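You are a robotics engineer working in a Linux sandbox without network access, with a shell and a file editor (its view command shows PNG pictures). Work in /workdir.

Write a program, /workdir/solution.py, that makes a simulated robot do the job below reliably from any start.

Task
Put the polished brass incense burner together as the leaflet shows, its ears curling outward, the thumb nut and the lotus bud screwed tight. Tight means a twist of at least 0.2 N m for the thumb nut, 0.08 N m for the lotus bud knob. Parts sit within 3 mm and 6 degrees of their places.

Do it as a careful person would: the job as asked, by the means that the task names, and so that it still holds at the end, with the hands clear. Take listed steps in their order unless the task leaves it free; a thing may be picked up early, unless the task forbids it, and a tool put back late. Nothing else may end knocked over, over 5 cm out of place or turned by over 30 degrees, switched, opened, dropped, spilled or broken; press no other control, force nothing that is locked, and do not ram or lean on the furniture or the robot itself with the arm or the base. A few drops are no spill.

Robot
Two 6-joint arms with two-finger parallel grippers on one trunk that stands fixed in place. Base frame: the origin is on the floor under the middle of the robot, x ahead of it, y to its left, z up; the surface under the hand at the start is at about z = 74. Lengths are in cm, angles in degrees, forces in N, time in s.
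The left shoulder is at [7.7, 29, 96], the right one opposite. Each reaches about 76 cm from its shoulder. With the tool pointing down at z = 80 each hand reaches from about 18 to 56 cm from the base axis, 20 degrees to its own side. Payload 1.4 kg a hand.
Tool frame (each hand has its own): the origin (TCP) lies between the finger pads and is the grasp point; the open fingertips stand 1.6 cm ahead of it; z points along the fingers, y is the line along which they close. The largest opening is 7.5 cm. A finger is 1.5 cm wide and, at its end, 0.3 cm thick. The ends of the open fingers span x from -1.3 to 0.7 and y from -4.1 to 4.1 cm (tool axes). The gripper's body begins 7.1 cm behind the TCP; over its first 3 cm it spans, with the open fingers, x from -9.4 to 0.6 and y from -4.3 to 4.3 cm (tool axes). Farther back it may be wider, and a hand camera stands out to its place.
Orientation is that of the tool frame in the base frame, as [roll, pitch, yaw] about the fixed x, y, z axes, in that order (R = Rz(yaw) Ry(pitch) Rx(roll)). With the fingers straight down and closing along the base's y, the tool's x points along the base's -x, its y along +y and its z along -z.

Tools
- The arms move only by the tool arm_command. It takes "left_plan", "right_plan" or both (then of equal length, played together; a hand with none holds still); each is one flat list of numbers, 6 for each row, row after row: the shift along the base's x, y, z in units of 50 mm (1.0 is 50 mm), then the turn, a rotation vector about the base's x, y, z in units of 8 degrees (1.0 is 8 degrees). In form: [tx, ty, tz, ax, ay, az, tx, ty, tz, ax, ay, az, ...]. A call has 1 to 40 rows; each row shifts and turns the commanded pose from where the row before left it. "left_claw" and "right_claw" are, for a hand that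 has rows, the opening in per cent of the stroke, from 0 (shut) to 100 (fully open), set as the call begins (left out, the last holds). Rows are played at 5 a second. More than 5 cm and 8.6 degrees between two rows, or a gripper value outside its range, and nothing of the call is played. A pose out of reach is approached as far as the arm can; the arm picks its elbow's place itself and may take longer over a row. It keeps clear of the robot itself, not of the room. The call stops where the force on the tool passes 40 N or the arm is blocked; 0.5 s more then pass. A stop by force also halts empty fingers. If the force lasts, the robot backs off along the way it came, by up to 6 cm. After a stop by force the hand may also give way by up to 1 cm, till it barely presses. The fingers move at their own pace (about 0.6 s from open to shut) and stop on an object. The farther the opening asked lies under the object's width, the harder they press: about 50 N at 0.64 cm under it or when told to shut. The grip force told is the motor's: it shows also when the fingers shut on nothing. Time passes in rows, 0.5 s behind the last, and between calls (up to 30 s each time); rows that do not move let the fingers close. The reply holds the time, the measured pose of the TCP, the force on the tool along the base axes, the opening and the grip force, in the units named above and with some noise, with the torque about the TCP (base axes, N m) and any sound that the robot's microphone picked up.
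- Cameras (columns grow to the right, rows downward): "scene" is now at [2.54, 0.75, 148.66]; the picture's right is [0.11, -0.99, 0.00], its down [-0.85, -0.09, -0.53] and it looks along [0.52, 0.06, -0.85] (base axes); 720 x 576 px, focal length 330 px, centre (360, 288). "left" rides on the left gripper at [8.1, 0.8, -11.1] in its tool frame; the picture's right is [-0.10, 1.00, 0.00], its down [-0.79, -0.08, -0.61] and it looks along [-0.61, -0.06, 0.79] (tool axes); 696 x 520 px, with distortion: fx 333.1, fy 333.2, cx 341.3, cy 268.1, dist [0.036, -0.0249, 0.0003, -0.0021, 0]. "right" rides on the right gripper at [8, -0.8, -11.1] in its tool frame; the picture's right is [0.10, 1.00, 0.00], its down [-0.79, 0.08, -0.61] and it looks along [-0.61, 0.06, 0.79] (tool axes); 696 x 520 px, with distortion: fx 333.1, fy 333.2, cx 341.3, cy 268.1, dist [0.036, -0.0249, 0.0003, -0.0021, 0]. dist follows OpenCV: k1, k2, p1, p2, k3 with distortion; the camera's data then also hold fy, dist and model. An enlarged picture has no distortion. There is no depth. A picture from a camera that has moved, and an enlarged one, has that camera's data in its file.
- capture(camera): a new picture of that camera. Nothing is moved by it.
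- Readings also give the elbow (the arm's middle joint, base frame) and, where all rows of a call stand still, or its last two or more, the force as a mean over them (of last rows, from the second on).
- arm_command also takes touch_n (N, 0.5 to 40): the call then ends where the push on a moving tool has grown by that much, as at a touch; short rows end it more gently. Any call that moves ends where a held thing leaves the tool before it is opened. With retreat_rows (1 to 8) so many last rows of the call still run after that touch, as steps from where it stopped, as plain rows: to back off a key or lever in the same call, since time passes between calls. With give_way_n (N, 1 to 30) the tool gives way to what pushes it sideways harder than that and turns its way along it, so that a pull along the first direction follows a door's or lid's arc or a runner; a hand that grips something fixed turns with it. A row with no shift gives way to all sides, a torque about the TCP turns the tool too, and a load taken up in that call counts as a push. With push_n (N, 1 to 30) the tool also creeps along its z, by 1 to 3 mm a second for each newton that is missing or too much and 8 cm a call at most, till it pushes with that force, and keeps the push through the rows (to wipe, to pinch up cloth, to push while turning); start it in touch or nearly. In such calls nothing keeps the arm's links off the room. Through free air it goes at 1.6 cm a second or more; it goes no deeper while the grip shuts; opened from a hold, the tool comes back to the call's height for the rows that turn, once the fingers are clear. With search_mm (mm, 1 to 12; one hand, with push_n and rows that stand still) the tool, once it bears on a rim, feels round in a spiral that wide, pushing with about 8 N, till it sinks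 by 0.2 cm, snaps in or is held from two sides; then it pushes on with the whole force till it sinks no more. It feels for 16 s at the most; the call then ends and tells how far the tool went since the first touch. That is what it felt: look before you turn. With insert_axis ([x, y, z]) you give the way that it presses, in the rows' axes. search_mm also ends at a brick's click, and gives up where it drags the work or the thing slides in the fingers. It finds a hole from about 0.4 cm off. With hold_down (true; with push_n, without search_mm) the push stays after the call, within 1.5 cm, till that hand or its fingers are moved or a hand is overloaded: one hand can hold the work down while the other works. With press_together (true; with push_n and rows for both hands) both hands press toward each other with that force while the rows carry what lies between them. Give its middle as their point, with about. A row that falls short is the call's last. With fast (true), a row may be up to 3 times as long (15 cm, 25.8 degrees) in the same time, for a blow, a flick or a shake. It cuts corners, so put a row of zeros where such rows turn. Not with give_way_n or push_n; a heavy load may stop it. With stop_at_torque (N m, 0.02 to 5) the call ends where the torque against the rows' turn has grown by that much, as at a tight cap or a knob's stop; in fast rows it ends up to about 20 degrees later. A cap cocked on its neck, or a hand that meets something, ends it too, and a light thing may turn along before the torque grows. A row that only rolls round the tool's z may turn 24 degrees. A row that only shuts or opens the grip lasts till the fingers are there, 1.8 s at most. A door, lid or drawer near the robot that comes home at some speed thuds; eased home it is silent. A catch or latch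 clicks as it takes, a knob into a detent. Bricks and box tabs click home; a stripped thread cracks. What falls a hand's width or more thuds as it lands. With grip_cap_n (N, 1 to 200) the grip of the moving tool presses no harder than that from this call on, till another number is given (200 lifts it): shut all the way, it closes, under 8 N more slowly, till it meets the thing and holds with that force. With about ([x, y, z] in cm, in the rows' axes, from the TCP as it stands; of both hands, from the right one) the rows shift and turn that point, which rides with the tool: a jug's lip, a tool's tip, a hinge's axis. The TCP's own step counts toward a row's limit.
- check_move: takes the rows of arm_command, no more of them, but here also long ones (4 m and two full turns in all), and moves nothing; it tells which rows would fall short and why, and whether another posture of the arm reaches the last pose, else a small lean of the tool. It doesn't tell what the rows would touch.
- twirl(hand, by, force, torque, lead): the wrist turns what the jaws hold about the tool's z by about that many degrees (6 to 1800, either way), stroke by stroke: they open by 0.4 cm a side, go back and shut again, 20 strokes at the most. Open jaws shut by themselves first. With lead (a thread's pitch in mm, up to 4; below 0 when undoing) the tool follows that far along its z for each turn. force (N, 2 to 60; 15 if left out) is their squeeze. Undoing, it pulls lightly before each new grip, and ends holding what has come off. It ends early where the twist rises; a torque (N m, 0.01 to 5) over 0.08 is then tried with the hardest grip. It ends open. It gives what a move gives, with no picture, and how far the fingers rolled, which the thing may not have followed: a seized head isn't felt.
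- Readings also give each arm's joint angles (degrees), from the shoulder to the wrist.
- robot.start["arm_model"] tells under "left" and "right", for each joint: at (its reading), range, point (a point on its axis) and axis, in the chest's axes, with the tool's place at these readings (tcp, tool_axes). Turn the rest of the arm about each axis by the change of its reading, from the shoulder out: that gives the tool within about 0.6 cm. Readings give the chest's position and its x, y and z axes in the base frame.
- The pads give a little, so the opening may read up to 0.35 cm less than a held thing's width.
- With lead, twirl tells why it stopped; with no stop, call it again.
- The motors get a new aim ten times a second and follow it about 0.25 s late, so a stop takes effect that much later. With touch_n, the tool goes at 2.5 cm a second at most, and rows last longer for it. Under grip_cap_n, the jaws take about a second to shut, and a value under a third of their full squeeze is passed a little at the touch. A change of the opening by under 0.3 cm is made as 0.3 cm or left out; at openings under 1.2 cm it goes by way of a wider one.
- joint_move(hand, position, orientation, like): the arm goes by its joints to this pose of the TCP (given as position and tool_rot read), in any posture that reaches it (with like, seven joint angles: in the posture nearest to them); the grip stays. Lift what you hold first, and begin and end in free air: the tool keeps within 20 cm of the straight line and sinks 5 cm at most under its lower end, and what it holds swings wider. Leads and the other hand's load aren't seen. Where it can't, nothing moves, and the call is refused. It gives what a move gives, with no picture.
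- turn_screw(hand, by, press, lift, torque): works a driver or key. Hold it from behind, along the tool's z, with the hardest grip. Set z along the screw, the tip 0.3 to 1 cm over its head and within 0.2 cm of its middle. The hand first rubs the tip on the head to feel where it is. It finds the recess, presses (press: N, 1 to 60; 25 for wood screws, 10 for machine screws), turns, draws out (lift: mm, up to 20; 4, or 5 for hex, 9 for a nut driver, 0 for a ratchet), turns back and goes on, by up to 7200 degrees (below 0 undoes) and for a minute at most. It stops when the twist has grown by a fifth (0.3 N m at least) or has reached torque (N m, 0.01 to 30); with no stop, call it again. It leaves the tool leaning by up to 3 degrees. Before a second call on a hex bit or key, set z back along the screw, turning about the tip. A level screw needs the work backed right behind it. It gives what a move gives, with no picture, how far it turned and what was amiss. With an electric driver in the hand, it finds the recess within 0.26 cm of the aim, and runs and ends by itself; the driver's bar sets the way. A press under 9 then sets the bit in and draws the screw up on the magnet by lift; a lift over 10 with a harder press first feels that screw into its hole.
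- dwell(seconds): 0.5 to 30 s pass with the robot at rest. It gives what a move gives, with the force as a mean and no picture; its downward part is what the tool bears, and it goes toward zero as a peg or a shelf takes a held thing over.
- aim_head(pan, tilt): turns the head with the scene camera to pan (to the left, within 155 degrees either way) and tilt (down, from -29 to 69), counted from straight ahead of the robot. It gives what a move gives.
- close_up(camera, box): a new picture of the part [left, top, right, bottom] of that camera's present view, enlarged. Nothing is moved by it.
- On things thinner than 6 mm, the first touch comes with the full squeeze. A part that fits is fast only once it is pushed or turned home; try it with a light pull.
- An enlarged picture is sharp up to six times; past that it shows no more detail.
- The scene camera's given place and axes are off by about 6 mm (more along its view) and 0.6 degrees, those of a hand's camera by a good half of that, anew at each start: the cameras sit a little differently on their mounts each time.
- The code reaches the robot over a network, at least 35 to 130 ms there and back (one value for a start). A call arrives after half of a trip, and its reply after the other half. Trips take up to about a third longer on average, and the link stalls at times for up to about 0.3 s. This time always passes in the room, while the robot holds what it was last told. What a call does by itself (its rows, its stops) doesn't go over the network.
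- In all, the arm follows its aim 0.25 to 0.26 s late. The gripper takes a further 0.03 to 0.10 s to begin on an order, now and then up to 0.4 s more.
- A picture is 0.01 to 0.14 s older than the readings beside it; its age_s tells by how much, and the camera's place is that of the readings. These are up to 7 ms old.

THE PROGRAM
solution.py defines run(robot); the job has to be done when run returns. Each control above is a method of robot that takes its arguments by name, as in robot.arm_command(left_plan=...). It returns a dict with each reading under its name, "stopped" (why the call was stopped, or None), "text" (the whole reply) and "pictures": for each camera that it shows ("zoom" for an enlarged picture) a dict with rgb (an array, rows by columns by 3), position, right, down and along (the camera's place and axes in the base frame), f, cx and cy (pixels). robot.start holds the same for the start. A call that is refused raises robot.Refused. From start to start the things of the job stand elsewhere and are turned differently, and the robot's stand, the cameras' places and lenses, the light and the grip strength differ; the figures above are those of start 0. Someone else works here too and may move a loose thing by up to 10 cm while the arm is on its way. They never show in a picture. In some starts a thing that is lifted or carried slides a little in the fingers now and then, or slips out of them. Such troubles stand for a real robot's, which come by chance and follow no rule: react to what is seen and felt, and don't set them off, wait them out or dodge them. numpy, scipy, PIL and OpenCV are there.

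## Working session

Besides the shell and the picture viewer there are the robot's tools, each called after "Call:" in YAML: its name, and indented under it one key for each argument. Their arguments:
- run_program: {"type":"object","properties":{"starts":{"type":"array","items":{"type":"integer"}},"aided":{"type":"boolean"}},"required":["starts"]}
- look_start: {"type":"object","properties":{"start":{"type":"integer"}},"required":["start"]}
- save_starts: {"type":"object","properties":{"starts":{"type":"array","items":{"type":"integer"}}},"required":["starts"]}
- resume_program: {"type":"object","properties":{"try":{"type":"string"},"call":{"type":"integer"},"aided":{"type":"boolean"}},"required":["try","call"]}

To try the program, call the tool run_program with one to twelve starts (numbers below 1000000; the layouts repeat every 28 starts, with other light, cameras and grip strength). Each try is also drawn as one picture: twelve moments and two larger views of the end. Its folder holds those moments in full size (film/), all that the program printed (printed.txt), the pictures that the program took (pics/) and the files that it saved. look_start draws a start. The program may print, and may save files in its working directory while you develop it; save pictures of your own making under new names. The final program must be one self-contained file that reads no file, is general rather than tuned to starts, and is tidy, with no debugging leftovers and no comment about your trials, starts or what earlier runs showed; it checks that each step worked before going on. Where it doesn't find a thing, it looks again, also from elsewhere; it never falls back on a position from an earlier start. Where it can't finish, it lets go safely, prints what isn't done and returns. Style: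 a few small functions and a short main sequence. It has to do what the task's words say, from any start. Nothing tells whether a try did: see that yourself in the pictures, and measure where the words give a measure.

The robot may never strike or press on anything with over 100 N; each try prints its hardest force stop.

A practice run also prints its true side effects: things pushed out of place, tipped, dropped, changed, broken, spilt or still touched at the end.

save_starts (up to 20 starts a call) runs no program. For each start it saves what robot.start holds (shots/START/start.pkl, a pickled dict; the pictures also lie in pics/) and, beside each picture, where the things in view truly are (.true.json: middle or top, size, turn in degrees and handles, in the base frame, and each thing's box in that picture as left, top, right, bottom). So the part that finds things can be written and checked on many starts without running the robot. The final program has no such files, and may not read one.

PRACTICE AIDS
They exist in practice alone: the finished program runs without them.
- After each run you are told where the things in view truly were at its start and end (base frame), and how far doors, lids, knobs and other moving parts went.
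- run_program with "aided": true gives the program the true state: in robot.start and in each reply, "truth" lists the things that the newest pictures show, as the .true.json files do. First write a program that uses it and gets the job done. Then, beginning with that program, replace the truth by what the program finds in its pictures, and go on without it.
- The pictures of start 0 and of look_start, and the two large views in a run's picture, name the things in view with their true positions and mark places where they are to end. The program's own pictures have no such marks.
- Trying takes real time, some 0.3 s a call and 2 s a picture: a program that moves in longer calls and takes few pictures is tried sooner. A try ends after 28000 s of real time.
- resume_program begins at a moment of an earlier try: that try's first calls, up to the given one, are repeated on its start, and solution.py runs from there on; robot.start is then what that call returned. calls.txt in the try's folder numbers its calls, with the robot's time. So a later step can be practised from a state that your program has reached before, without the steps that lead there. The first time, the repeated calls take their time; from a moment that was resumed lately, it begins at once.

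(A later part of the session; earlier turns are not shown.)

View /workdir/v/a.png

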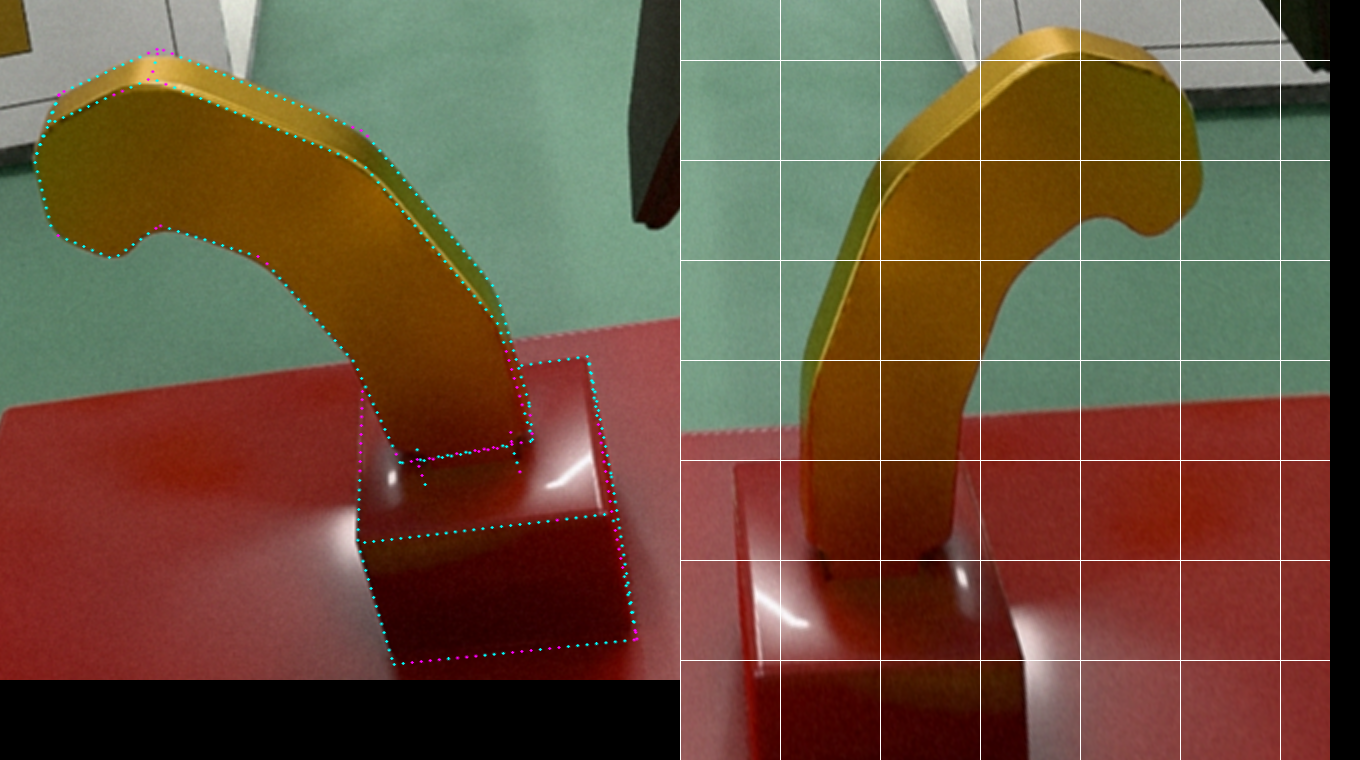

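```bash
cd /workdir; wc -l src/*.py tools/*.py; cat src/a_geo.py src/b_vis.py
```

```text
   48 src/a_geo.py
  190 src/b_vis.py
   99 src/c_parts.py
   65 src/c_z_find.py
  210 src/d_arm.py
  329 src/e_job.py
   58 src/x_dbg.py
   13 tools/build.py
   40 tools/dv.py
   36 tools/f3.py
   25 tools/f4.py
   12 tools/main_dev.py
   15 tools/mont.py
   50 tools/shape.py
   20 tools/tfind.py
 1210 total
"""Puts the brass incense burner together with two soft arms and their cameras.

Every part is known by its shape. Its pose comes from matching the shape's edges to pictures, first of the head camera
and then of the hand cameras, which also tell where the hands truly are. Lengths are in cm, poses are 4 x 4 matrices.
"""
import cv2
import numpy as np
from scipy.spatial import cKDTree
from scipy.spatial.transform import Rotation as Rot

X, Y, Z = np.eye(3)
DOWN = np.diag([-1.0, 1.0, -1.0])


def pose(place=(0, 0, 0), rotation=np.eye(3)):
    T = np.eye(4)
    T[:3, :3], T[:3, 3] = rotation, place
    return T


def turn(axis, degrees):
    return Rot.from_rotvec(unit(axis) * np.radians(degrees)).as_matrix()


def unit(v):
    return v / (np.linalg.norm(v, axis=-1, keepdims=True) + 1e-12)


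def apply(T, points):
    return np.asarray(points, float) @ T[:3, :3].T + T[:3, 3]


def nudged(T, step):
    """T shifted by step[:3] and turned about its own origin by the rotation vector step[3:] (radians)."""
    return pose(T[:3, 3] + step[:3], Rot.from_rotvec(step[3:]).as_matrix() @ T[:3, :3])


def difference(A, B):
    """The step that takes pose A to pose B."""
    return np.r_[B[:3, 3] - A[:3, 3], Rot.from_matrix(B[:3, :3] @ A[:3, :3].T).as_rotvec()]


def raised(T, height):
    return pose(height * Z) @ T


inv = np.linalg.inv
norm = np.linalg.norm


# Shapes and pictures

def lathe(profile, n=48):
    a = np.arange(n) * 2 * np.pi / n
    return np.array([np.c_[r * np.cos(a), r * np.sin(a), np.full(n, z)] for r, z in profile])


def capped(rings):
    rings = np.array(rings, float)
    return np.array([rings[0] * 0 + rings[0].mean(0), *rings, rings[-1] * 0 + rings[-1].mean(0)])


def box(x, y, z0, z1, at=0.0):
    return capped([[(at + i * x / 2, j * y / 2, z) for i, j in ((1, 1), (-1, 1), (-1, -1), (1, -1))] for z in (z0, z1)])


class Mesh:
    """A shape made of stacks of rings, with its edges and a cloud of points on its surface."""

    def __init__(self, *stacks):
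        faces, edges = [], []
        for P in stacks:
            Q = np.roll(P, -1, 1)
            N = unit(np.cross(Q[1:] - P[:-1], P[1:] - Q[:-1]))
            faces += [np.stack(t, 2).reshape(-1, 3, 3) for t in ((P[:-1], Q[:-1], Q[1:]), (P[:-1], Q[1:], P[1:]))]
            edges += [np.stack(e, 2).reshape(-1, 4, 3) for e in
                      ((P[1:-1], Q[1:-1], N[:-1], N[1:]), (P[:-1], P[1:], np.roll(N, 1, 1), N))]
        self.faces, self.edges = np.concatenate(faces), np.concatenate(edges)
        self.sharp = (self.edges[:, 2] * self.edges[:, 3]).sum(1) < 0.8
        points = np.linspace(self.edges[:, 0], self.edges[:, 1], 12).reshape(-1, 3)
        self.cloud = points[np.unique(np.round(points / 0.8), axis=0, return_index=True)[1]]
        self.middle, self.size = (points.min(0) + points.max(0)) / 2, np.ptp(points, axis=0).max()


class Body:
    def __init__(self, mesh, T=None):
        self.mesh, self.T = mesh, T

    def cloud(self):
        return apply(self.T, self.mesh.cloud)

    def middle(self):
        return apply(self.T, self.mesh.middle)


class View:
    """A picture without distortion and the pose T of its camera."""

    def __init__(self, picture):
        U, _, V = np.linalg.svd(np.array([picture[k] for k in ("right", "down", "along")], float).T)
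        self.read = self.T = pose(picture["position"], U @ V)
        self.f, self.centre = picture["f"], np.array([picture["cx"], picture["cy"]]) - 0.5
        self.rgb = np.asarray(picture["rgb"]).astype(np.float32)
        self.size = np.array(self.rgb.shape[1::-1])
        r, g, b = cv2.split(cv2.GaussianBlur(self.rgb, (0, 0), 1.0) + 14)
        self.features = np.dstack([np.sqrt(r + g + b) / 12, 1.3 * (g - b) / (g + b), 1.3 * (r - g) / (r + g)])
        self.maps = {}

    def pixels(self, points):
        return self.centre + self.f * ((points - self.T[:3, 3]) @ self.T[:3, :2]) / self.depth(points)[..., None]

    def depth(self, points):
        return np.maximum((points - self.T[:3, 3]) @ self.T[:3, 2], 0.5)

    def at_height(self, pixel, z):
        ray = self.T[:3, :3] @ np.r_[(pixel - self.centre) / self.f, 1]
        return self.T[:3, 3] + ray * (z - self.T[2, 3]) / ray[2]

    def normals(self, points, directions):
        d = unit(self.pixels(points + 0.01 * directions) - self.pixels(points))
        return np.c_[-d[:, 1], d[:, 0]]

    def unhidden(self, points, faces):
        """Which points lie in the picture and behind none of the triangles."""
        uv, t, z = self.pixels(points), self.pixels(faces), self.depth(faces)
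        seen = ((uv > 4) & (uv < self.size - 5)).all(1)
        e1, e2 = t[:, 1] - t[:, 0], t[:, 2] - t[:, 0]
        area = e1[:, 0] * e2[:, 1] - e1[:, 1] * e2[:, 0]
        front = (area < -1e-3) & (z.min(1) > 1)
        t, z, e1, e2, area = t[front], z[front], e1[front], e2[front], area[front]
        low, high, u, v = t.min(1), t.max(1), uv[:, :1], uv[:, 1:]
        i, j = np.nonzero((u >= low[:, 0]) & (u <= high[:, 0]) & (v >= low[:, 1]) & (v <= high[:, 1]))
        d = uv[i] - t[j, 0]
        a = (d[:, 0] * e2[j, 1] - d[:, 1] * e2[j, 0]) / area[j]
        b = (e1[j, 0] * d[:, 1] - e1[j, 1] * d[:, 0]) / area[j]
        nearness = (1 - a - b) / z[j, 0] + a / z[j, 1] + b / z[j, 2]
        seen[i[(a > -1e-3) & (b > -1e-3) & (a + b < 1.001) & (nearness * (self.depth(points)[i] - 0.3) > 1)]] = False
        return seen

    def edge_maps(self, shrink):
        """Edge strength in eight directions, in the picture shrunk by that factor."""
        if shrink not in self.maps:
            small = cv2.resize(self.features, None, fx=1 / shrink, fy=1 / shrink, interpolation=cv2.INTER_AREA)
            gy, gx = np.gradient(small, axis=(0, 1))
            s = [norm(gx * np.cos(a) + gy * np.sin(a), axis=2) for a in np.arange(8) * np.pi / 8]
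            s = np.array([cv2.GaussianBlur((e / (e + 0.05)).astype(np.float32), (0, 0), 0.7) for e in s])
            self.maps[shrink] = np.pad(s - 0.7 * np.roll(s, 4, 0), ((0, 0), (64, 64), (64, 64)))
        return self.maps[shrink]


def visible(view, body, others, count=600):
    """Points along those edges of the body that the view should show, and their directions, in the body's frame."""
    a, b, n1, n2 = body.mesh.edges.transpose(1, 0, 2)
    ray = apply(inv(body.T), view.T[:3, 3]) - a
    front1, front2 = (ray * n1).sum(1) > 0, (ray * n2).sum(1) > 0
    drawn = (front1 != front2) | (body.mesh.sharp & front1)
    a, b = a[drawn], b[drawn]
    length = norm(view.pixels(apply(body.T, a)) - view.pixels(apply(body.T, b)), axis=1)
    total = np.cumsum(length)
    at = np.arange(1, total[-1], max(3.0, total[-1] / count))
    i = np.searchsorted(total, at)
    points = b[i] + (a - b)[i] * ((total[i] - at) / length[i])[:, None]
    faces = np.concatenate([apply(o.T, o.mesh.faces) for o in {body, *others}])
    seen = view.unhidden(apply(body.T, points), faces)
    return points[seen], unit(b - a)[i][seen]


def nearest_edges(view, body, points, directions, reach):
    """For each point: its pixel, its normal, and the offset and strength of the likeliest edge within reach pixels."""
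    world = apply(body.T, points)
    uv, n = view.pixels(world), view.normals(world, directions @ body.T[:3, :3].T)
    t = np.arange(-int(reach) - 3, int(reach) + 4)
    line, along = uv[:, None] + t[:, None] * n[:, None], 1.5 * n[:, None, ::-1] * [1, -1]
    f = sum(cv2.remap(view.features, np.float32(line + k * along), None, cv2.INTER_LINEAR, borderMode=cv2.BORDER_REPLICATE)
            for k in (-1, 0, 1)) / 3
    s = norm(f[:, 2:] - f[:, :-2], axis=2)
    s, t = s / (s + 0.08), t[2:-2]
    a, b, c = s[:, :-2], s[:, 1:-1], s[:, 2:]
    merit = b * ((b >= a) & (b > c)) * np.exp(-(t / reach) ** 2)
    i, k = np.arange(len(s)), merit.argmax(1)
    a, b, c = a[i, k], b[i, k], c[i, k]
    offset = t[k] + np.clip(0.5 * (c - a) / (2 * b - a - c + 1e-9), -0.5, 0.5)
    return uv, n, offset, np.where(merit[i, k] > 0, np.clip((b - 0.15) / 0.45, 0, 1), 0)


def doubt(across, up, tilt, yaw):
    return np.r_[across, across, up, np.radians([tilt, tilt, yaw])]


def fit(views, bodies, loose, others=(), reaches=(16, 8, 4, 2.5)):
    """Moves the loose bodies and views, given as {thing: doubt}, till the bodies' edges match the pictures.
    Gives for each body the share of its visible edges that the pictures show."""
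    index = {thing: slice(6 * i, 6 * i + 6) for i, thing in enumerate(loose)}
    first = [thing.T for thing in loose]
    prior = np.concatenate(list(loose.values())) ** -2.0
    for reach in reaches:
        pairs = [(view, body, *visible(view, body, [*bodies, *others])) for view in views for body in bodies]
        for _ in range(4):
            H, g = np.diag(prior), prior * np.concatenate([difference(thing.T, T) for thing, T in zip(loose, first)])
            shown = {body: [np.zeros(3)] for body in bodies}
            for view, body, points, directions in (p for p in pairs if len(p[2]) > 3):
                uv, n, offset, strength = nearest_edges(view, body, points, directions, reach)
                world = apply(body.T, points)
                G = np.c_[view.f * n, -((uv - view.centre) * n).sum(1)] @ view.T[:3, :3].T / view.depth(world)[:, None]
                J = np.zeros((len(world), len(g)))
                for thing, sign in ((body, 1), (view, -1)):
                    if thing in index:
                        J[:, index[thing]] = sign * np.c_[G, np.cross(world - thing.T[:3, 3], G)]
                weight = strength / (reach ** 2 + (2.5 * offset) ** 2)
                H, g = H + J.T @ (J * weight[:, None]), g + J.T @ (weight * offset)
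                shown[body].append(strength * (np.abs(offset) < 1.5))
            step = np.linalg.solve(H, g)
            for thing in loose:
                thing.T = nudged(thing.T, step[index[thing]])
    return [np.concatenate(shown[body]).mean() for body in bodies]


def best_shift(view, bodies, others, radius):
    """How well the bodies' edges match at best when they are shifted across the view by up to radius cm, and that shift."""
    scale = view.f / view.depth(bodies[0].middle())
    shrink = max(1, round(scale * radius / 40 + 0.5), round(scale * bodies[0].mesh.size / 130))
    edges = [(body, *visible(view, body, [*bodies, *others], 200)) for body in bodies]
    world = np.concatenate([apply(body.T, points) for body, points, _ in edges])
    if len(world) < 10:
        return 0.0, np.zeros(3)
    n = view.normals(world, np.concatenate([directions @ body.T[:3, :3].T for body, _, directions in edges]))
    bins = np.round(np.arctan2(n[:, 1], n[:, 0]) * 8 / np.pi).astype(int) % 8
    maps, r = view.edge_maps(shrink), int(scale * radius / shrink) + 1
    corners = ((view.pixels(world) + 0.5) / shrink).astype(int) + 64 - r
    score = sum(maps[b, v:v + 2 * r + 1, u:u + 2 * r + 1] for b, (u, v) in zip(bins, corners)) / (len(bins) + 10)
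    v, u = np.unravel_index(score.argmax(), score.shape)
    return float(score.max()), view.T[:3, :2] @ [u - r, v - r] * shrink / scale


def likeliest(view, body, poses, others, radius):
    """The poses, each shifted to where the body's edges match best, the likeliest first."""
    matches = [(*best_shift(view, [Body(body.mesh, T)], others, radius), T) for T in poses]
    return [pose(shift) @ T for _, shift, T in sorted(matches, key=lambda match: -match[0])]
```

```bash
cd /workdir; cat src/c_parts.py src/c_z_find.py
```

```text
# The parts. Each one's frame has its origin in the middle of its foot and z upward, as it sits in the burner.

TABLE = 74.0
PAD = 0.7  # how far ahead of the TCP the fingers hold


def mouth(x, y, z, at=0.0):
    return box(x, y, z, z + 0.005, at)[1:]


def stud(r, z0, z1):
    return lathe([(0, z0), (r, z0), (r, z1 - 0.1), (r - 0.08, z1), (0, z1)], 16)


def turned(profile):
    return lathe([(0, profile[0][1]), *profile, (0, profile[-1][1])])


def spun(T, angles):
    """T turned about its own z by each of the angles."""
    return [T @ pose(rotation=turn(Z, angle)) for angle in angles]


def grasps(pads, lean):
    """Tool poses that close along the y of one of the pads' frames, from above or leaning by up to so many degrees."""
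    return np.array([T @ pose(rotation=turn(Y, angle) @ DOWN) @ pose(-PAD * Z)
                     for T in pads for angle in np.arange(-lean, lean + 1, 5)])


def resting(mesh, rotation, yaws):
    """Poses in which the shape, turned so, rests on z = 0 with its middle over the origin."""
    points = mesh.faces.reshape(-1, 3) @ rotation.T
    T = pose(-np.r_[(rotation @ mesh.middle)[:2], points[:, 2].min()], rotation)
    return [pose(rotation=turn(Z, yaw)) @ T for yaw in yaws]


class Part(Body):
    """weight: N. width: across the grip. seats: its poses in the plinth's frame. entry: how far above its seat it meets
    the burner. rests: its poses on the table, by kind, the handiest first. thread: pitch (mm) and twist (N m)."""

    def __init__(self, name, mesh, weight, width, holds, seats, entry, rests, thread=None):
        super().__init__(mesh)
        self.name, self.shape, self.weight, self.width, self.grasps = name, mesh, weight, width, holds
        self.seats, self.entry, self.thread = seats, entry, thread
        self.rests = [(mesh, resting(mesh, rotation, yaws)) for rotation, yaws in rests]
        self.patch = {'plinth':11,'bowl':10.5,'lid':9.5,'stem':5,'thumb nut':3,'lotus bud':3}.get(name,2.5)
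        if 'ear' in name: self.rests[0]=(EAR_IN_HOLDER,self.rests[0][1])


ROUND, HALF, ANY = range(0, 360, 15), range(0, 180, 15), [0]
UP, OVER = np.eye(3), turn(Y, 180)
EAR_OUTLINE = [((-0.72, 2.0), (0.72, 2.0)), ((-0.72, 3.55), (0.79, 3.36)), ((0.0, 5.6), (1.38, 4.92)),
               ((1.72, 7.1), (2.25, 5.5)), ((2.74, 6.9), (2.77, 5.24)), ((3.11, 6.52), (3.24, 5.64))]
EAR = [capped([[(a, 0.3, b), (c, 0.3, d), (c, -0.3, d), (a, -0.3, b)] for (c, d), (a, b) in EAR_OUTLINE]), box(1.0, 0.6, 0, 2.0)]
HOLDER = box(2.55, 2.3, 0, 1.78)
EAR_IN_HOLDER = Mesh(*EAR, apply(pose(rotation=turn(Y, -3)), HOLDER))
FINGER = np.array([[(x1, y1, z), (x0, y1, z), (x0, y0, z), (x1, y0, z)] for z, x0, x1, y0, y1 in (
    (-5.7, -9.0, 0.52, 0.37, 2.6), (-3.27, -4.82, 0.55, 0.2, 1.6), (-1.57, -3.12, 0.62, 0.06, 0.78),
    (-0.07, -1.91, 0.56, 0, 0.5), (1.45, -0.58, 0.54, 0, 0.27))])


def fingers(gap):
    finger = FINGER + gap / 2 * Y
    return [capped(finger), capped(finger[:, ::-1] * [1, -1, 1])]


def burner():
    """The parts, in the order of the leaflet."""
    plinth = Mesh(box(13.95, 9.87, 0, 1.3), box(11.48, 7.61, 1.3, 2.02), box(1.18, 0.62, 2.02, 8.05), stud(0.29, 8.05, 10.04))
    stem = Mesh(turned([(2.7, 0), (2.7, 0.4), (1.73, 1.5), (1.73, 2.68), (1.34, 2.9), (1.34, 3.5), (2.1, 3.72), (2.1, 4)]),
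                mouth(1.27, 0.77, 4))
    bowl = Mesh(turned([(2.2, 0), (3.58, 0.5), (4.59, 1.08), (5.21, 1.75), (5.73, 2.35), (5.9, 2.95), (5.86, 3.55), (5.57, 4.15),
                        (4.96, 4.73), (4.64, 5.12), (4.75, 6.6), (4.37, 6.6), (4.45, 5.18), (5.2, 4.1), (5.45, 3.1), (5, 2), (3.9, 1.2),
                        (1.33, 0.9), (1.33, 2.48)]), mouth(1.2, 0.72, 2.48),
                *[box(1.8, 1.17, 2.57, 4.75, x) for x in (-6.5, 6.5)], *[mouth(1.08, 0.62, 4.75, x) for x in (-6.7, 6.7)])
    nut = Mesh(turned([(0.78, 0), (0.78, 1.46), (1.36, 1.46), (1.345, 2.86), (0.8, 2.94)]))
    lid = Mesh(turned([(4.2, 0), (4.2, 0.7), (4.9, 0.7), (4.9, 0.95), (4.37, 1.07), (4.21, 1.7), (4.05, 2.1), (3.78, 2.4),
                       (3.14, 2.7), (2.31, 3.0), (1.56, 3.3), (1.29, 3.4), (1.29, 4.73)]), stud(0.26, 4.73, 5.7))
    bud = Mesh(turned([(1.07, 0), (1.07, 0.24), (0.85, 0.74), (1.08, 1.1), (1.29, 1.4), (1.35, 2), (1.32, 2.3), (1.19, 2.6),
                       (0.95, 3), (0.55, 3.5), (0.02, 4)]))
    ear_pads = spun(pose([1.3, 0, 5.35], turn(Y, -20)), (90, 270))
    rim_pads = [T for around in spun(pose(), ROUND) for T in spun(around @ pose([0, 4.5, 6.3]), (0, 180))]
    parts = [
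        Part("plinth", plinth, 14, 1.2, grasps(spun(pose(5.5 * Z), (90, 270)), 35), [], 0, [(UP, HALF)]),
        Part("stem", stem, 3.6, 4.2, grasps(spun(pose(3.75 * Z), ROUND), 135), spun(pose(2.07 * Z), (0, 180)), 7.97,
             [(UP, HALF), (turn(Y, 81), ROUND), (OVER, ANY)]),
        Part("bowl", bowl, 9, 0.5, grasps(rim_pads, 50), spun(pose(6.05 * Z), (0, 180)), 4.0, [(UP, HALF), *[(turn(turn(Z, a) @ X, 18), HALF) for a in range(0, 360, 60)]]),
        Part("thumb nut", nut, 1, 2.8, grasps(spun(pose(2.5 * Z), ROUND), 180), spun(pose(2.45 * Z), ROUND), 1.45,
             [(UP, ANY), (turn(Y, 90), ROUND), (OVER, ANY)], (1.0, 0.26)),
        *[Part(name, Mesh(*EAR), 0.5, 4.3, grasps(ear_pads, 135), [T @ pose([6.7, 0, 2.75]) for T in spun(pose(), (0, 180))], 2.0,
               [(turn(Y, 3), ROUND), (turn(X, 90), ROUND), (turn(X, -90), ROUND)]) for name in ("first ear", "second ear")],
        Part("lid", lid, 3.3, 2.6, grasps(spun(pose(4.45 * Z), ROUND), 45), spun(pose(5.9 * Z), ROUND), 0.7, [(UP, ANY)]),
        Part("lotus bud", bud, 1.1, 2.7, grasps(spun(pose(1.95 * Z), ROUND), 135), spun(pose(4.73 * Z), ROUND), 1.0,
             [(UP, ANY), (turn(Y, 82), ROUND)], (0.8, 0.11))]
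    for part, k in zip(parts[1:], (0, 0, 2, 2, 2, 2, 6)):
        part.base = parts[k]
    return parts


# Finding the parts from the head

def brass(view):
    """1 where the picture shows brass over the table."""
    hue, saturation, value = cv2.split(cv2.cvtColor(cv2.GaussianBlur(view.rgb, (0, 0), 1.0), cv2.COLOR_RGB2HSV))
    table = np.zeros(hue.shape, np.float32)
    corners = np.array([(19, -60, TABLE), (74, -60, TABLE), (74, 65, TABLE), (19, 65, TABLE)])
    cv2.fillConvexPoly(table, np.int32(view.pixels(corners)), 1)
    return table * ((hue > 26) & (hue < 68) & (saturation > 0.35) & (value > 45))


def silhouette(view, body, margin=0.0):
    mask = np.zeros(view.size[::-1], np.uint8)
    for face in np.int32(view.pixels(apply(body.T, body.mesh.faces)) + 0.5):
        cv2.fillConvexPoly(mask, face, 1)
    width = 2 * round(margin * view.f / view.depth(body.middle())) + 1
    return cv2.dilate(mask, np.ones((width, width), np.uint8)) > 0


def brass_spots(view, mask, size):
    """The pixels round which the mask looks most like a lone patch of that size."""
    width = size * view.f / view.depth(np.array([50, 0, TABLE]))
    near, around = (cv2.GaussianBlur(mask, (0, 0), k * width) for k in (0.3, 0.6))
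    merit, spots = np.where(near > 0.1, 2 + near - (1.6 if size < 4 else 0.6) * around, 0).astype(np.float32), []
    while merit.max() > 0 and len(spots) < 2 + 25 / size:
        spots.append(cv2.minMaxLoc(merit)[3])
        cv2.circle(merit, spots[-1], int(max(0.6 * width, 40)), 0, -1)
    return np.array(spots)


def match(view, mask, mesh, T):
    """Fits the shape, starting from T and resting on the table. Gives a score, the shape and its pose."""
    body = Body(mesh, T)
    for reaches in ((8, 5), (4, 3, 2)):
        middle = body.middle()
        height = middle[2] - body.cloud()[:, 2].min() + TABLE + 0.4
        body.T = pose(view.at_height(view.pixels(middle), height) - middle) @ body.T
        shown, = fit([view], [body], {body: doubt(1, 0.3, 4, 20)}, (), reaches)
    inside = mask[silhouette(view, body)]
    beyond = mask[silhouette(view, body, 0.8) & ~silhouette(view, body, 0.2)].sum() / (inside.sum() + 1)
    return shown - min(beyond, 1) / 2 - (inside.sum() <= 0.03 * len(inside)), mesh, body.T


def find(view, mask, part):
    """Sets the part's pose to the best match among the brass patches, or to None."""
    matches, spots = [(0.5, part.shape, None)], brass_spots(view, mask, part.patch)
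    for mesh, rests in part.rests:
        height = apply(rests[0], mesh.middle)[2]
        poses = [pose(view.at_height(spot, TABLE + 0.4 + height) - height * Z) @ T for spot in spots for T in rests]
        matches += [match(view, mask, mesh, T) for T in likeliest(view, Body(mesh), poses, (), 1.5 + 0.3 * mesh.size)[:4]]
        score, part.mesh, part.T = max(matches, key=lambda m: m[0])
        part.dbg = sorted([m[0] for m in matches])[::-1]
        if score > 0.75 and part.shape.size > 5:
            break


def find_all(view, parts, fixed):
    mask = brass(view)
    for part in [*fixed, *sorted(parts, key=lambda p: -p.patch)]:
        if part in parts:
            find(view, mask, part)
        if part.T is not None:
            mask[silhouette(view, part, 0.4)] = 0
```

```bash
cd /workdir; cat src/d_arm.py
```

```text
# The arms

STIFFNESS = np.array([80, 80, 80, 10, 10, 10])  # N m a radian
PLAY = np.radians([0.3, 0.8, 0.65, 0.6, 0.5, 0.5])  # how far friction lets each joint rest from its aim
LIMITS = np.radians([[-130, -80, 12, -70, -85, -116], [130, 110, 158, 101, 85, 116]])
FADE = np.array([2.3, -2.0, 1.75, -1.5, 1.25, -1.0, 0.8, -0.55, 0.3, 0])
PALM = Mesh(box(10, 8.6, -11, -7.1, -4.4), box(7, 7, -20, -11, -4.4), box(4, 4.6, -14, -9.7, 8.4), box(6, 3, -13, -10, 3.5))


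class Trouble(Exception):
    """A step that didn't work."""


class Linkage:
    """An arm's geometry. Its angles (radians): heading, shoulder, elbow, wrist pitch, wrist yaw and roll."""

    def __init__(self, start, side):
        model = start["arm_model"][side]
        p, axis = np.array(model["point"]) + start["chest position"], np.array(model["axis"][6])
        hub = p[6] + axis * ((p[5] - p[6]) @ axis)
        tool = pose(np.add(model["tcp"], start["chest position"]), np.transpose(model["tool_axes"]))
        self.base, self.hub = np.r_[p[0, :2], p[1, 2]], apply(inv(tool), hub)
        self.lengths = norm(np.diff([self.base, p[1], p[3], p[4], hub], axis=0), axis=1)

    def tool(self, q):
        T = pose(self.base)
        for axis, angle, link in zip((Z, Y, Y, Y, X, Z), q, (*np.array([X, Z, Z, Z]) * self.lengths[:, None], 0 * Z, -self.hub)):
            T = T @ pose(rotation=turn(axis, np.degrees(angle))) @ pose(link)
        return T

    def angles(self, T):
        """The angles for one pose or for a stack of them."""
        offset, upper, fore, wrist = self.lengths
        x, y, z = np.moveaxis(T[..., :3, :3] @ self.hub + T[..., :3, 3] - self.base, -1, 0)
        heading = np.arctan2(y, x)
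        facing = Rot.from_rotvec(heading[..., None] * Z).inv() * Rot.from_matrix(T[..., :3, :3])
        pitch, yaw, roll = np.moveaxis(facing.as_euler("YXZ"), -1, 0)
        pitch = pitch % (2 * np.pi)
        r, z = np.hypot(x, y) - offset - wrist * np.sin(pitch), z - wrist * np.cos(pitch)
        elbow = np.arccos(np.clip((r * r + z * z - upper ** 2 - fore ** 2) / (2 * upper * fore), -1, 1))
        shoulder = np.arctan2(r, z) - np.arctan2(fore * np.sin(elbow), upper + fore * np.cos(elbow))
        return np.stack([heading, shoulder, elbow, pitch - shoulder - elbow, yaw, roll], -1)

    def jacobian(self, q):
        T = self.tool(q)
        return np.array([difference(T, self.tool(q + 1e-4 * e)) / 1e-4 for e in np.eye(6)]).T


class Hand(Linkage):
    """An arm with its gripper and camera. Poses given to it and by it are true ones, as the cameras see them."""

    def __init__(self, robot, side):
        super().__init__(robot.start, side)
        self.robot, self.side, self.lens = robot, side, robot.start["pictures"][side]
        self.note(robot.start)
        self.mount = self.given_mount = inv(self.read) @ View(self.lens).read
        self.aim, self.droop, self.error = self.angles(self.read), np.zeros(6), np.zeros(6)
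        self.held, self.grasp, self.load = None, None, 0.0

    def note(self, reply):
        self.read = pose(reply[self.side + "_position"],
                         Rot.from_euler("xyz", reply[self.side + "_tool_rot"], degrees=True).as_matrix())
        self.gap, self.reply = reply[self.side + "_finger_gap"], reply

    def facing(self, T):
        return Rot.from_rotvec(self.angles(T)[..., :1] * Z)

    def offset(self, T, read, sign):
        """T moved by the error of the readings, which turns with the arm's heading."""
        shift, twist = (self.facing(read).apply(sign * e) for e in np.split(self.error, 2))
        T = T.copy()
        T[..., :3, 3] += shift
        T[..., :3, :3] = Rot.from_rotvec(twist).as_matrix() @ T[..., :3, :3]
        return T

    def pose(self):
        return self.offset(self.read, self.read, 1)

    def joints(self, T):
        """The joint readings at which the tool is truly at T."""
        return self.angles(self.offset(T, self.offset(T, self.offset(T, T, -1), -1), -1))

    def ease(self, T):
        """How far the poses are from the arm's limits, from the table and from its own base; 1 is ample."""
        q = np.stack([self.angles(T), self.joints(T)])
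        room = np.degrees(np.minimum(q - LIMITS[0] - np.radians([0, 0, 12, 0, 0, 0]), LIMITS[1] - q)).min((0, -1))
        corners = T[..., :3, :] @ np.array([(-9.4, y, -7.1, 1) for y in (-4.3, 4.3)] + [(10.4, y, -9.7, 1) for y in (-2.3, 2.3)]).T
        away = norm(corners[..., :2, :] - self.base[:2, None], axis=-2).min(-1)
        return np.min([room / 12, corners[..., 2, :].min(-1) - TABLE - 0.2, (away - 14) / 4], axis=0)

    def cloud(self, gap):
        """Points on the gripper and on what it holds, in the tool's frame."""
        load = [apply(inv(self.grasp), self.held.shape.cloud)] if self.held else []
        return np.concatenate([Mesh(*fingers(gap)).cloud, PALM.cloud, *load])

    def aim_for(self, T):
        """The joint aims that bring the tool to T under its load."""
        q = self.joints(T)
        lever = T[:3, :3] @ apply(inv(self.grasp), self.held.shape.middle) if self.held else 0 * Z
        torque = self.jacobian(q).T @ np.r_[Z, np.cross(lever, Z)] * self.load / 100
        return np.clip(q + self.droop + torque / STIFFNESS, *LIMITS)

    def shake(self, q):
        """A step of every joint through its friction, signed so that the tool stays nearly still."""
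        steps = PLAY * (np.indices([2] * 6).reshape(6, -1).T * 2 - 1)[32:]
        return steps[norm(steps @ self.jacobian(q)[:3].T, axis=1).argmin()]

    def call(self, control, **arguments):
        try:
            self.note(getattr(self.robot, control)(**arguments))
        except self.robot.Refused as refusal:
            raise Trouble(f"the {self.side} arm refused a move ({refusal})")

    def play(self, aims, gap=None, **options):
        """Plays joint aims, one a row, the fingers going to the gap. Tells whether an asked-for stop ended it."""
        if gap is not None:
            options[self.side + "_claw"] = float(np.clip(gap / 0.075, 0, 100))
        for first in range(0, len(aims), 40):
            batch = np.clip(aims[first:first + 40], *LIMITS)
            tools = [self.tool(q) for q in (self.aim, *batch)]
            rows = np.array([difference(A, B) for A, B in zip(tools, tools[1:])]) / np.repeat([5, np.radians(8)], 3)
            self.call("arm_command", **{self.side + "_plan": rows.ravel().tolist()}, **options)
            self.aim = self.angles(self.read) if self.reply["stopped"] else batch[-1]
            dbg_reply(self)  # dbg
            if self.reply["stopped"] and "torque" not in self.reply["stopped"]:
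                raise Trouble(f"the {self.side} arm was {self.reply['stopped']}")
        return bool(self.reply["stopped"])

    def paced(self, poses, step):
        """Joint aims along the poses that start and end gently, at most step cm apart."""
        aims = np.array([self.aim, *map(self.aim_for, poses)])
        tools = [self.tool(q) for q in aims]
        moves = np.array([difference(A, B) for A, B in zip(tools, tools[1:])])
        way = np.cumsum(np.r_[0, np.maximum(norm(moves[:, :3], axis=1) / step, np.degrees(norm(moves[:, 3:], axis=1)) / 7) + 1e-6])
        count = int(way[-1]) + 4
        speed = np.minimum(1, np.minimum(np.arange(1, count + 1), np.arange(count, 0, -1)) / 3)
        return np.array([np.interp(np.cumsum(speed) / speed.sum() * way[-1], way, q) for q in aims.T]).T

    def settle(self, aims):
        """Plays the aims and shakes the joints loose at the last."""
        self.play([*aims, *(aims[-1] + FADE[:, None] * self.shake(aims[-1]))])

    def jiggle(self, aims):
        """Plays the aims with the joints shaken all the way, so that friction doesn't hold them back."""
        self.settle([q + 1.3 * (-1) ** (len(aims) - k) * self.shake(aims[-1]) for k, q in enumerate(aims)] + [aims[-1]])

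    def move(self, poses, step=2.5, gain=1.0):
        """Goes along the poses. That share of what it then misses the last by is learnt as droop."""
        self.settle(self.paced(poses, step))
        self.droop += gain * (self.joints(poses[-1]) - self.angles(self.read))

    def height(self, seat):
        return (self.pose() @ inv(self.grasp) - seat)[2, 3]

    def line(self, T):
        start = self.pose()
        return [nudged(start, t * difference(start, T)) for t in (0.25, 0.5, 0.75, 1)]

    def reach(self, T, within=0.1, step=1.5):
        for gain in (0.8, 0.5, 0.4):
            self.move(self.line(T), step, gain)
            if norm(difference(self.pose(), T) * [1, 1, 0.5, 6, 6, 6]) < within:
                break

    def grip(self, gap):
        self.play([self.aim] * 5, gap)

    def check_grip(self, part):
        if not -0.45 < self.gap - part.width < 0.4:
            raise Trouble(f"the {part.name} is not in the fingers")

    def picture(self, points, margin):
        """An enlarged picture that holds the points, with margin cm round them."""
        local = apply(inv(self.pose() @ self.mount), points)
        size, f = np.array(self.lens["rgb"].shape[1::-1]), self.lens["f"]
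        uv = np.clip(f * local[:, :2] / np.maximum(local[:, 2:], 3) + [self.lens["cx"], self.lens["cy"]], 0, size)
        scale = f / local[:, 2].mean()
        half = size * np.clip((np.maximum(np.ptp(uv, axis=0) / 2 + margin * scale, 5.5 * scale) / size).max(), 1 / 12, 0.5)
        middle = np.clip((uv.min(0) + uv.max(0)) / 2, half, size - half)
        view = View(self.robot.close_up(camera=self.side, box=np.r_[middle - half, middle + half].astype(int).tolist())["pictures"]["zoom"])
        self.read = view.read @ inv(self.given_mount)
        view.T = self.pose() @ self.mount
        view.fingers = Fingers(view, self)
        return view

    def learn(self, view):
        """Takes the error of the readings from a view whose true pose has been found."""
        self.error = self.facing(self.read).inv().apply(difference(self.read, view.fingers.T).reshape(2, 3)).ravel()

    def calibrate(self):
        """Finds where the camera sits on the gripper, from its picture of the open fingers."""
        view = self.picture(apply(self.pose(), [(0, -3, -1), (0, 3, 1)]), 2.5)
        body = Body(view.fingers.mesh)
        body.T = likeliest(view, body, [pose(d * view.T[:3, 2]) @ self.pose() for d in np.arange(-1, 1.1, 0.25)], (), 1.2)[0]
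        if fit([view], [body], {body: doubt(0.3, 0.3, 0.3, 0.3)}, (), (8, 5, 3))[0] > 0.6:
            self.mount = inv(body.T) @ view.T
        dbg('calibrate', self.side, (inv(self.pose()) @ body.T)[:3, 3])  # dbg


class Fingers:
    """A hand's fingers, which ride with the camera of a view."""

    def __init__(self, view, hand):
        self.view, self.mesh, self.mount = view, Mesh(*fingers(hand.gap)), hand.mount

    @property
    def T(self):
        return self.view.T @ inv(self.mount)
```

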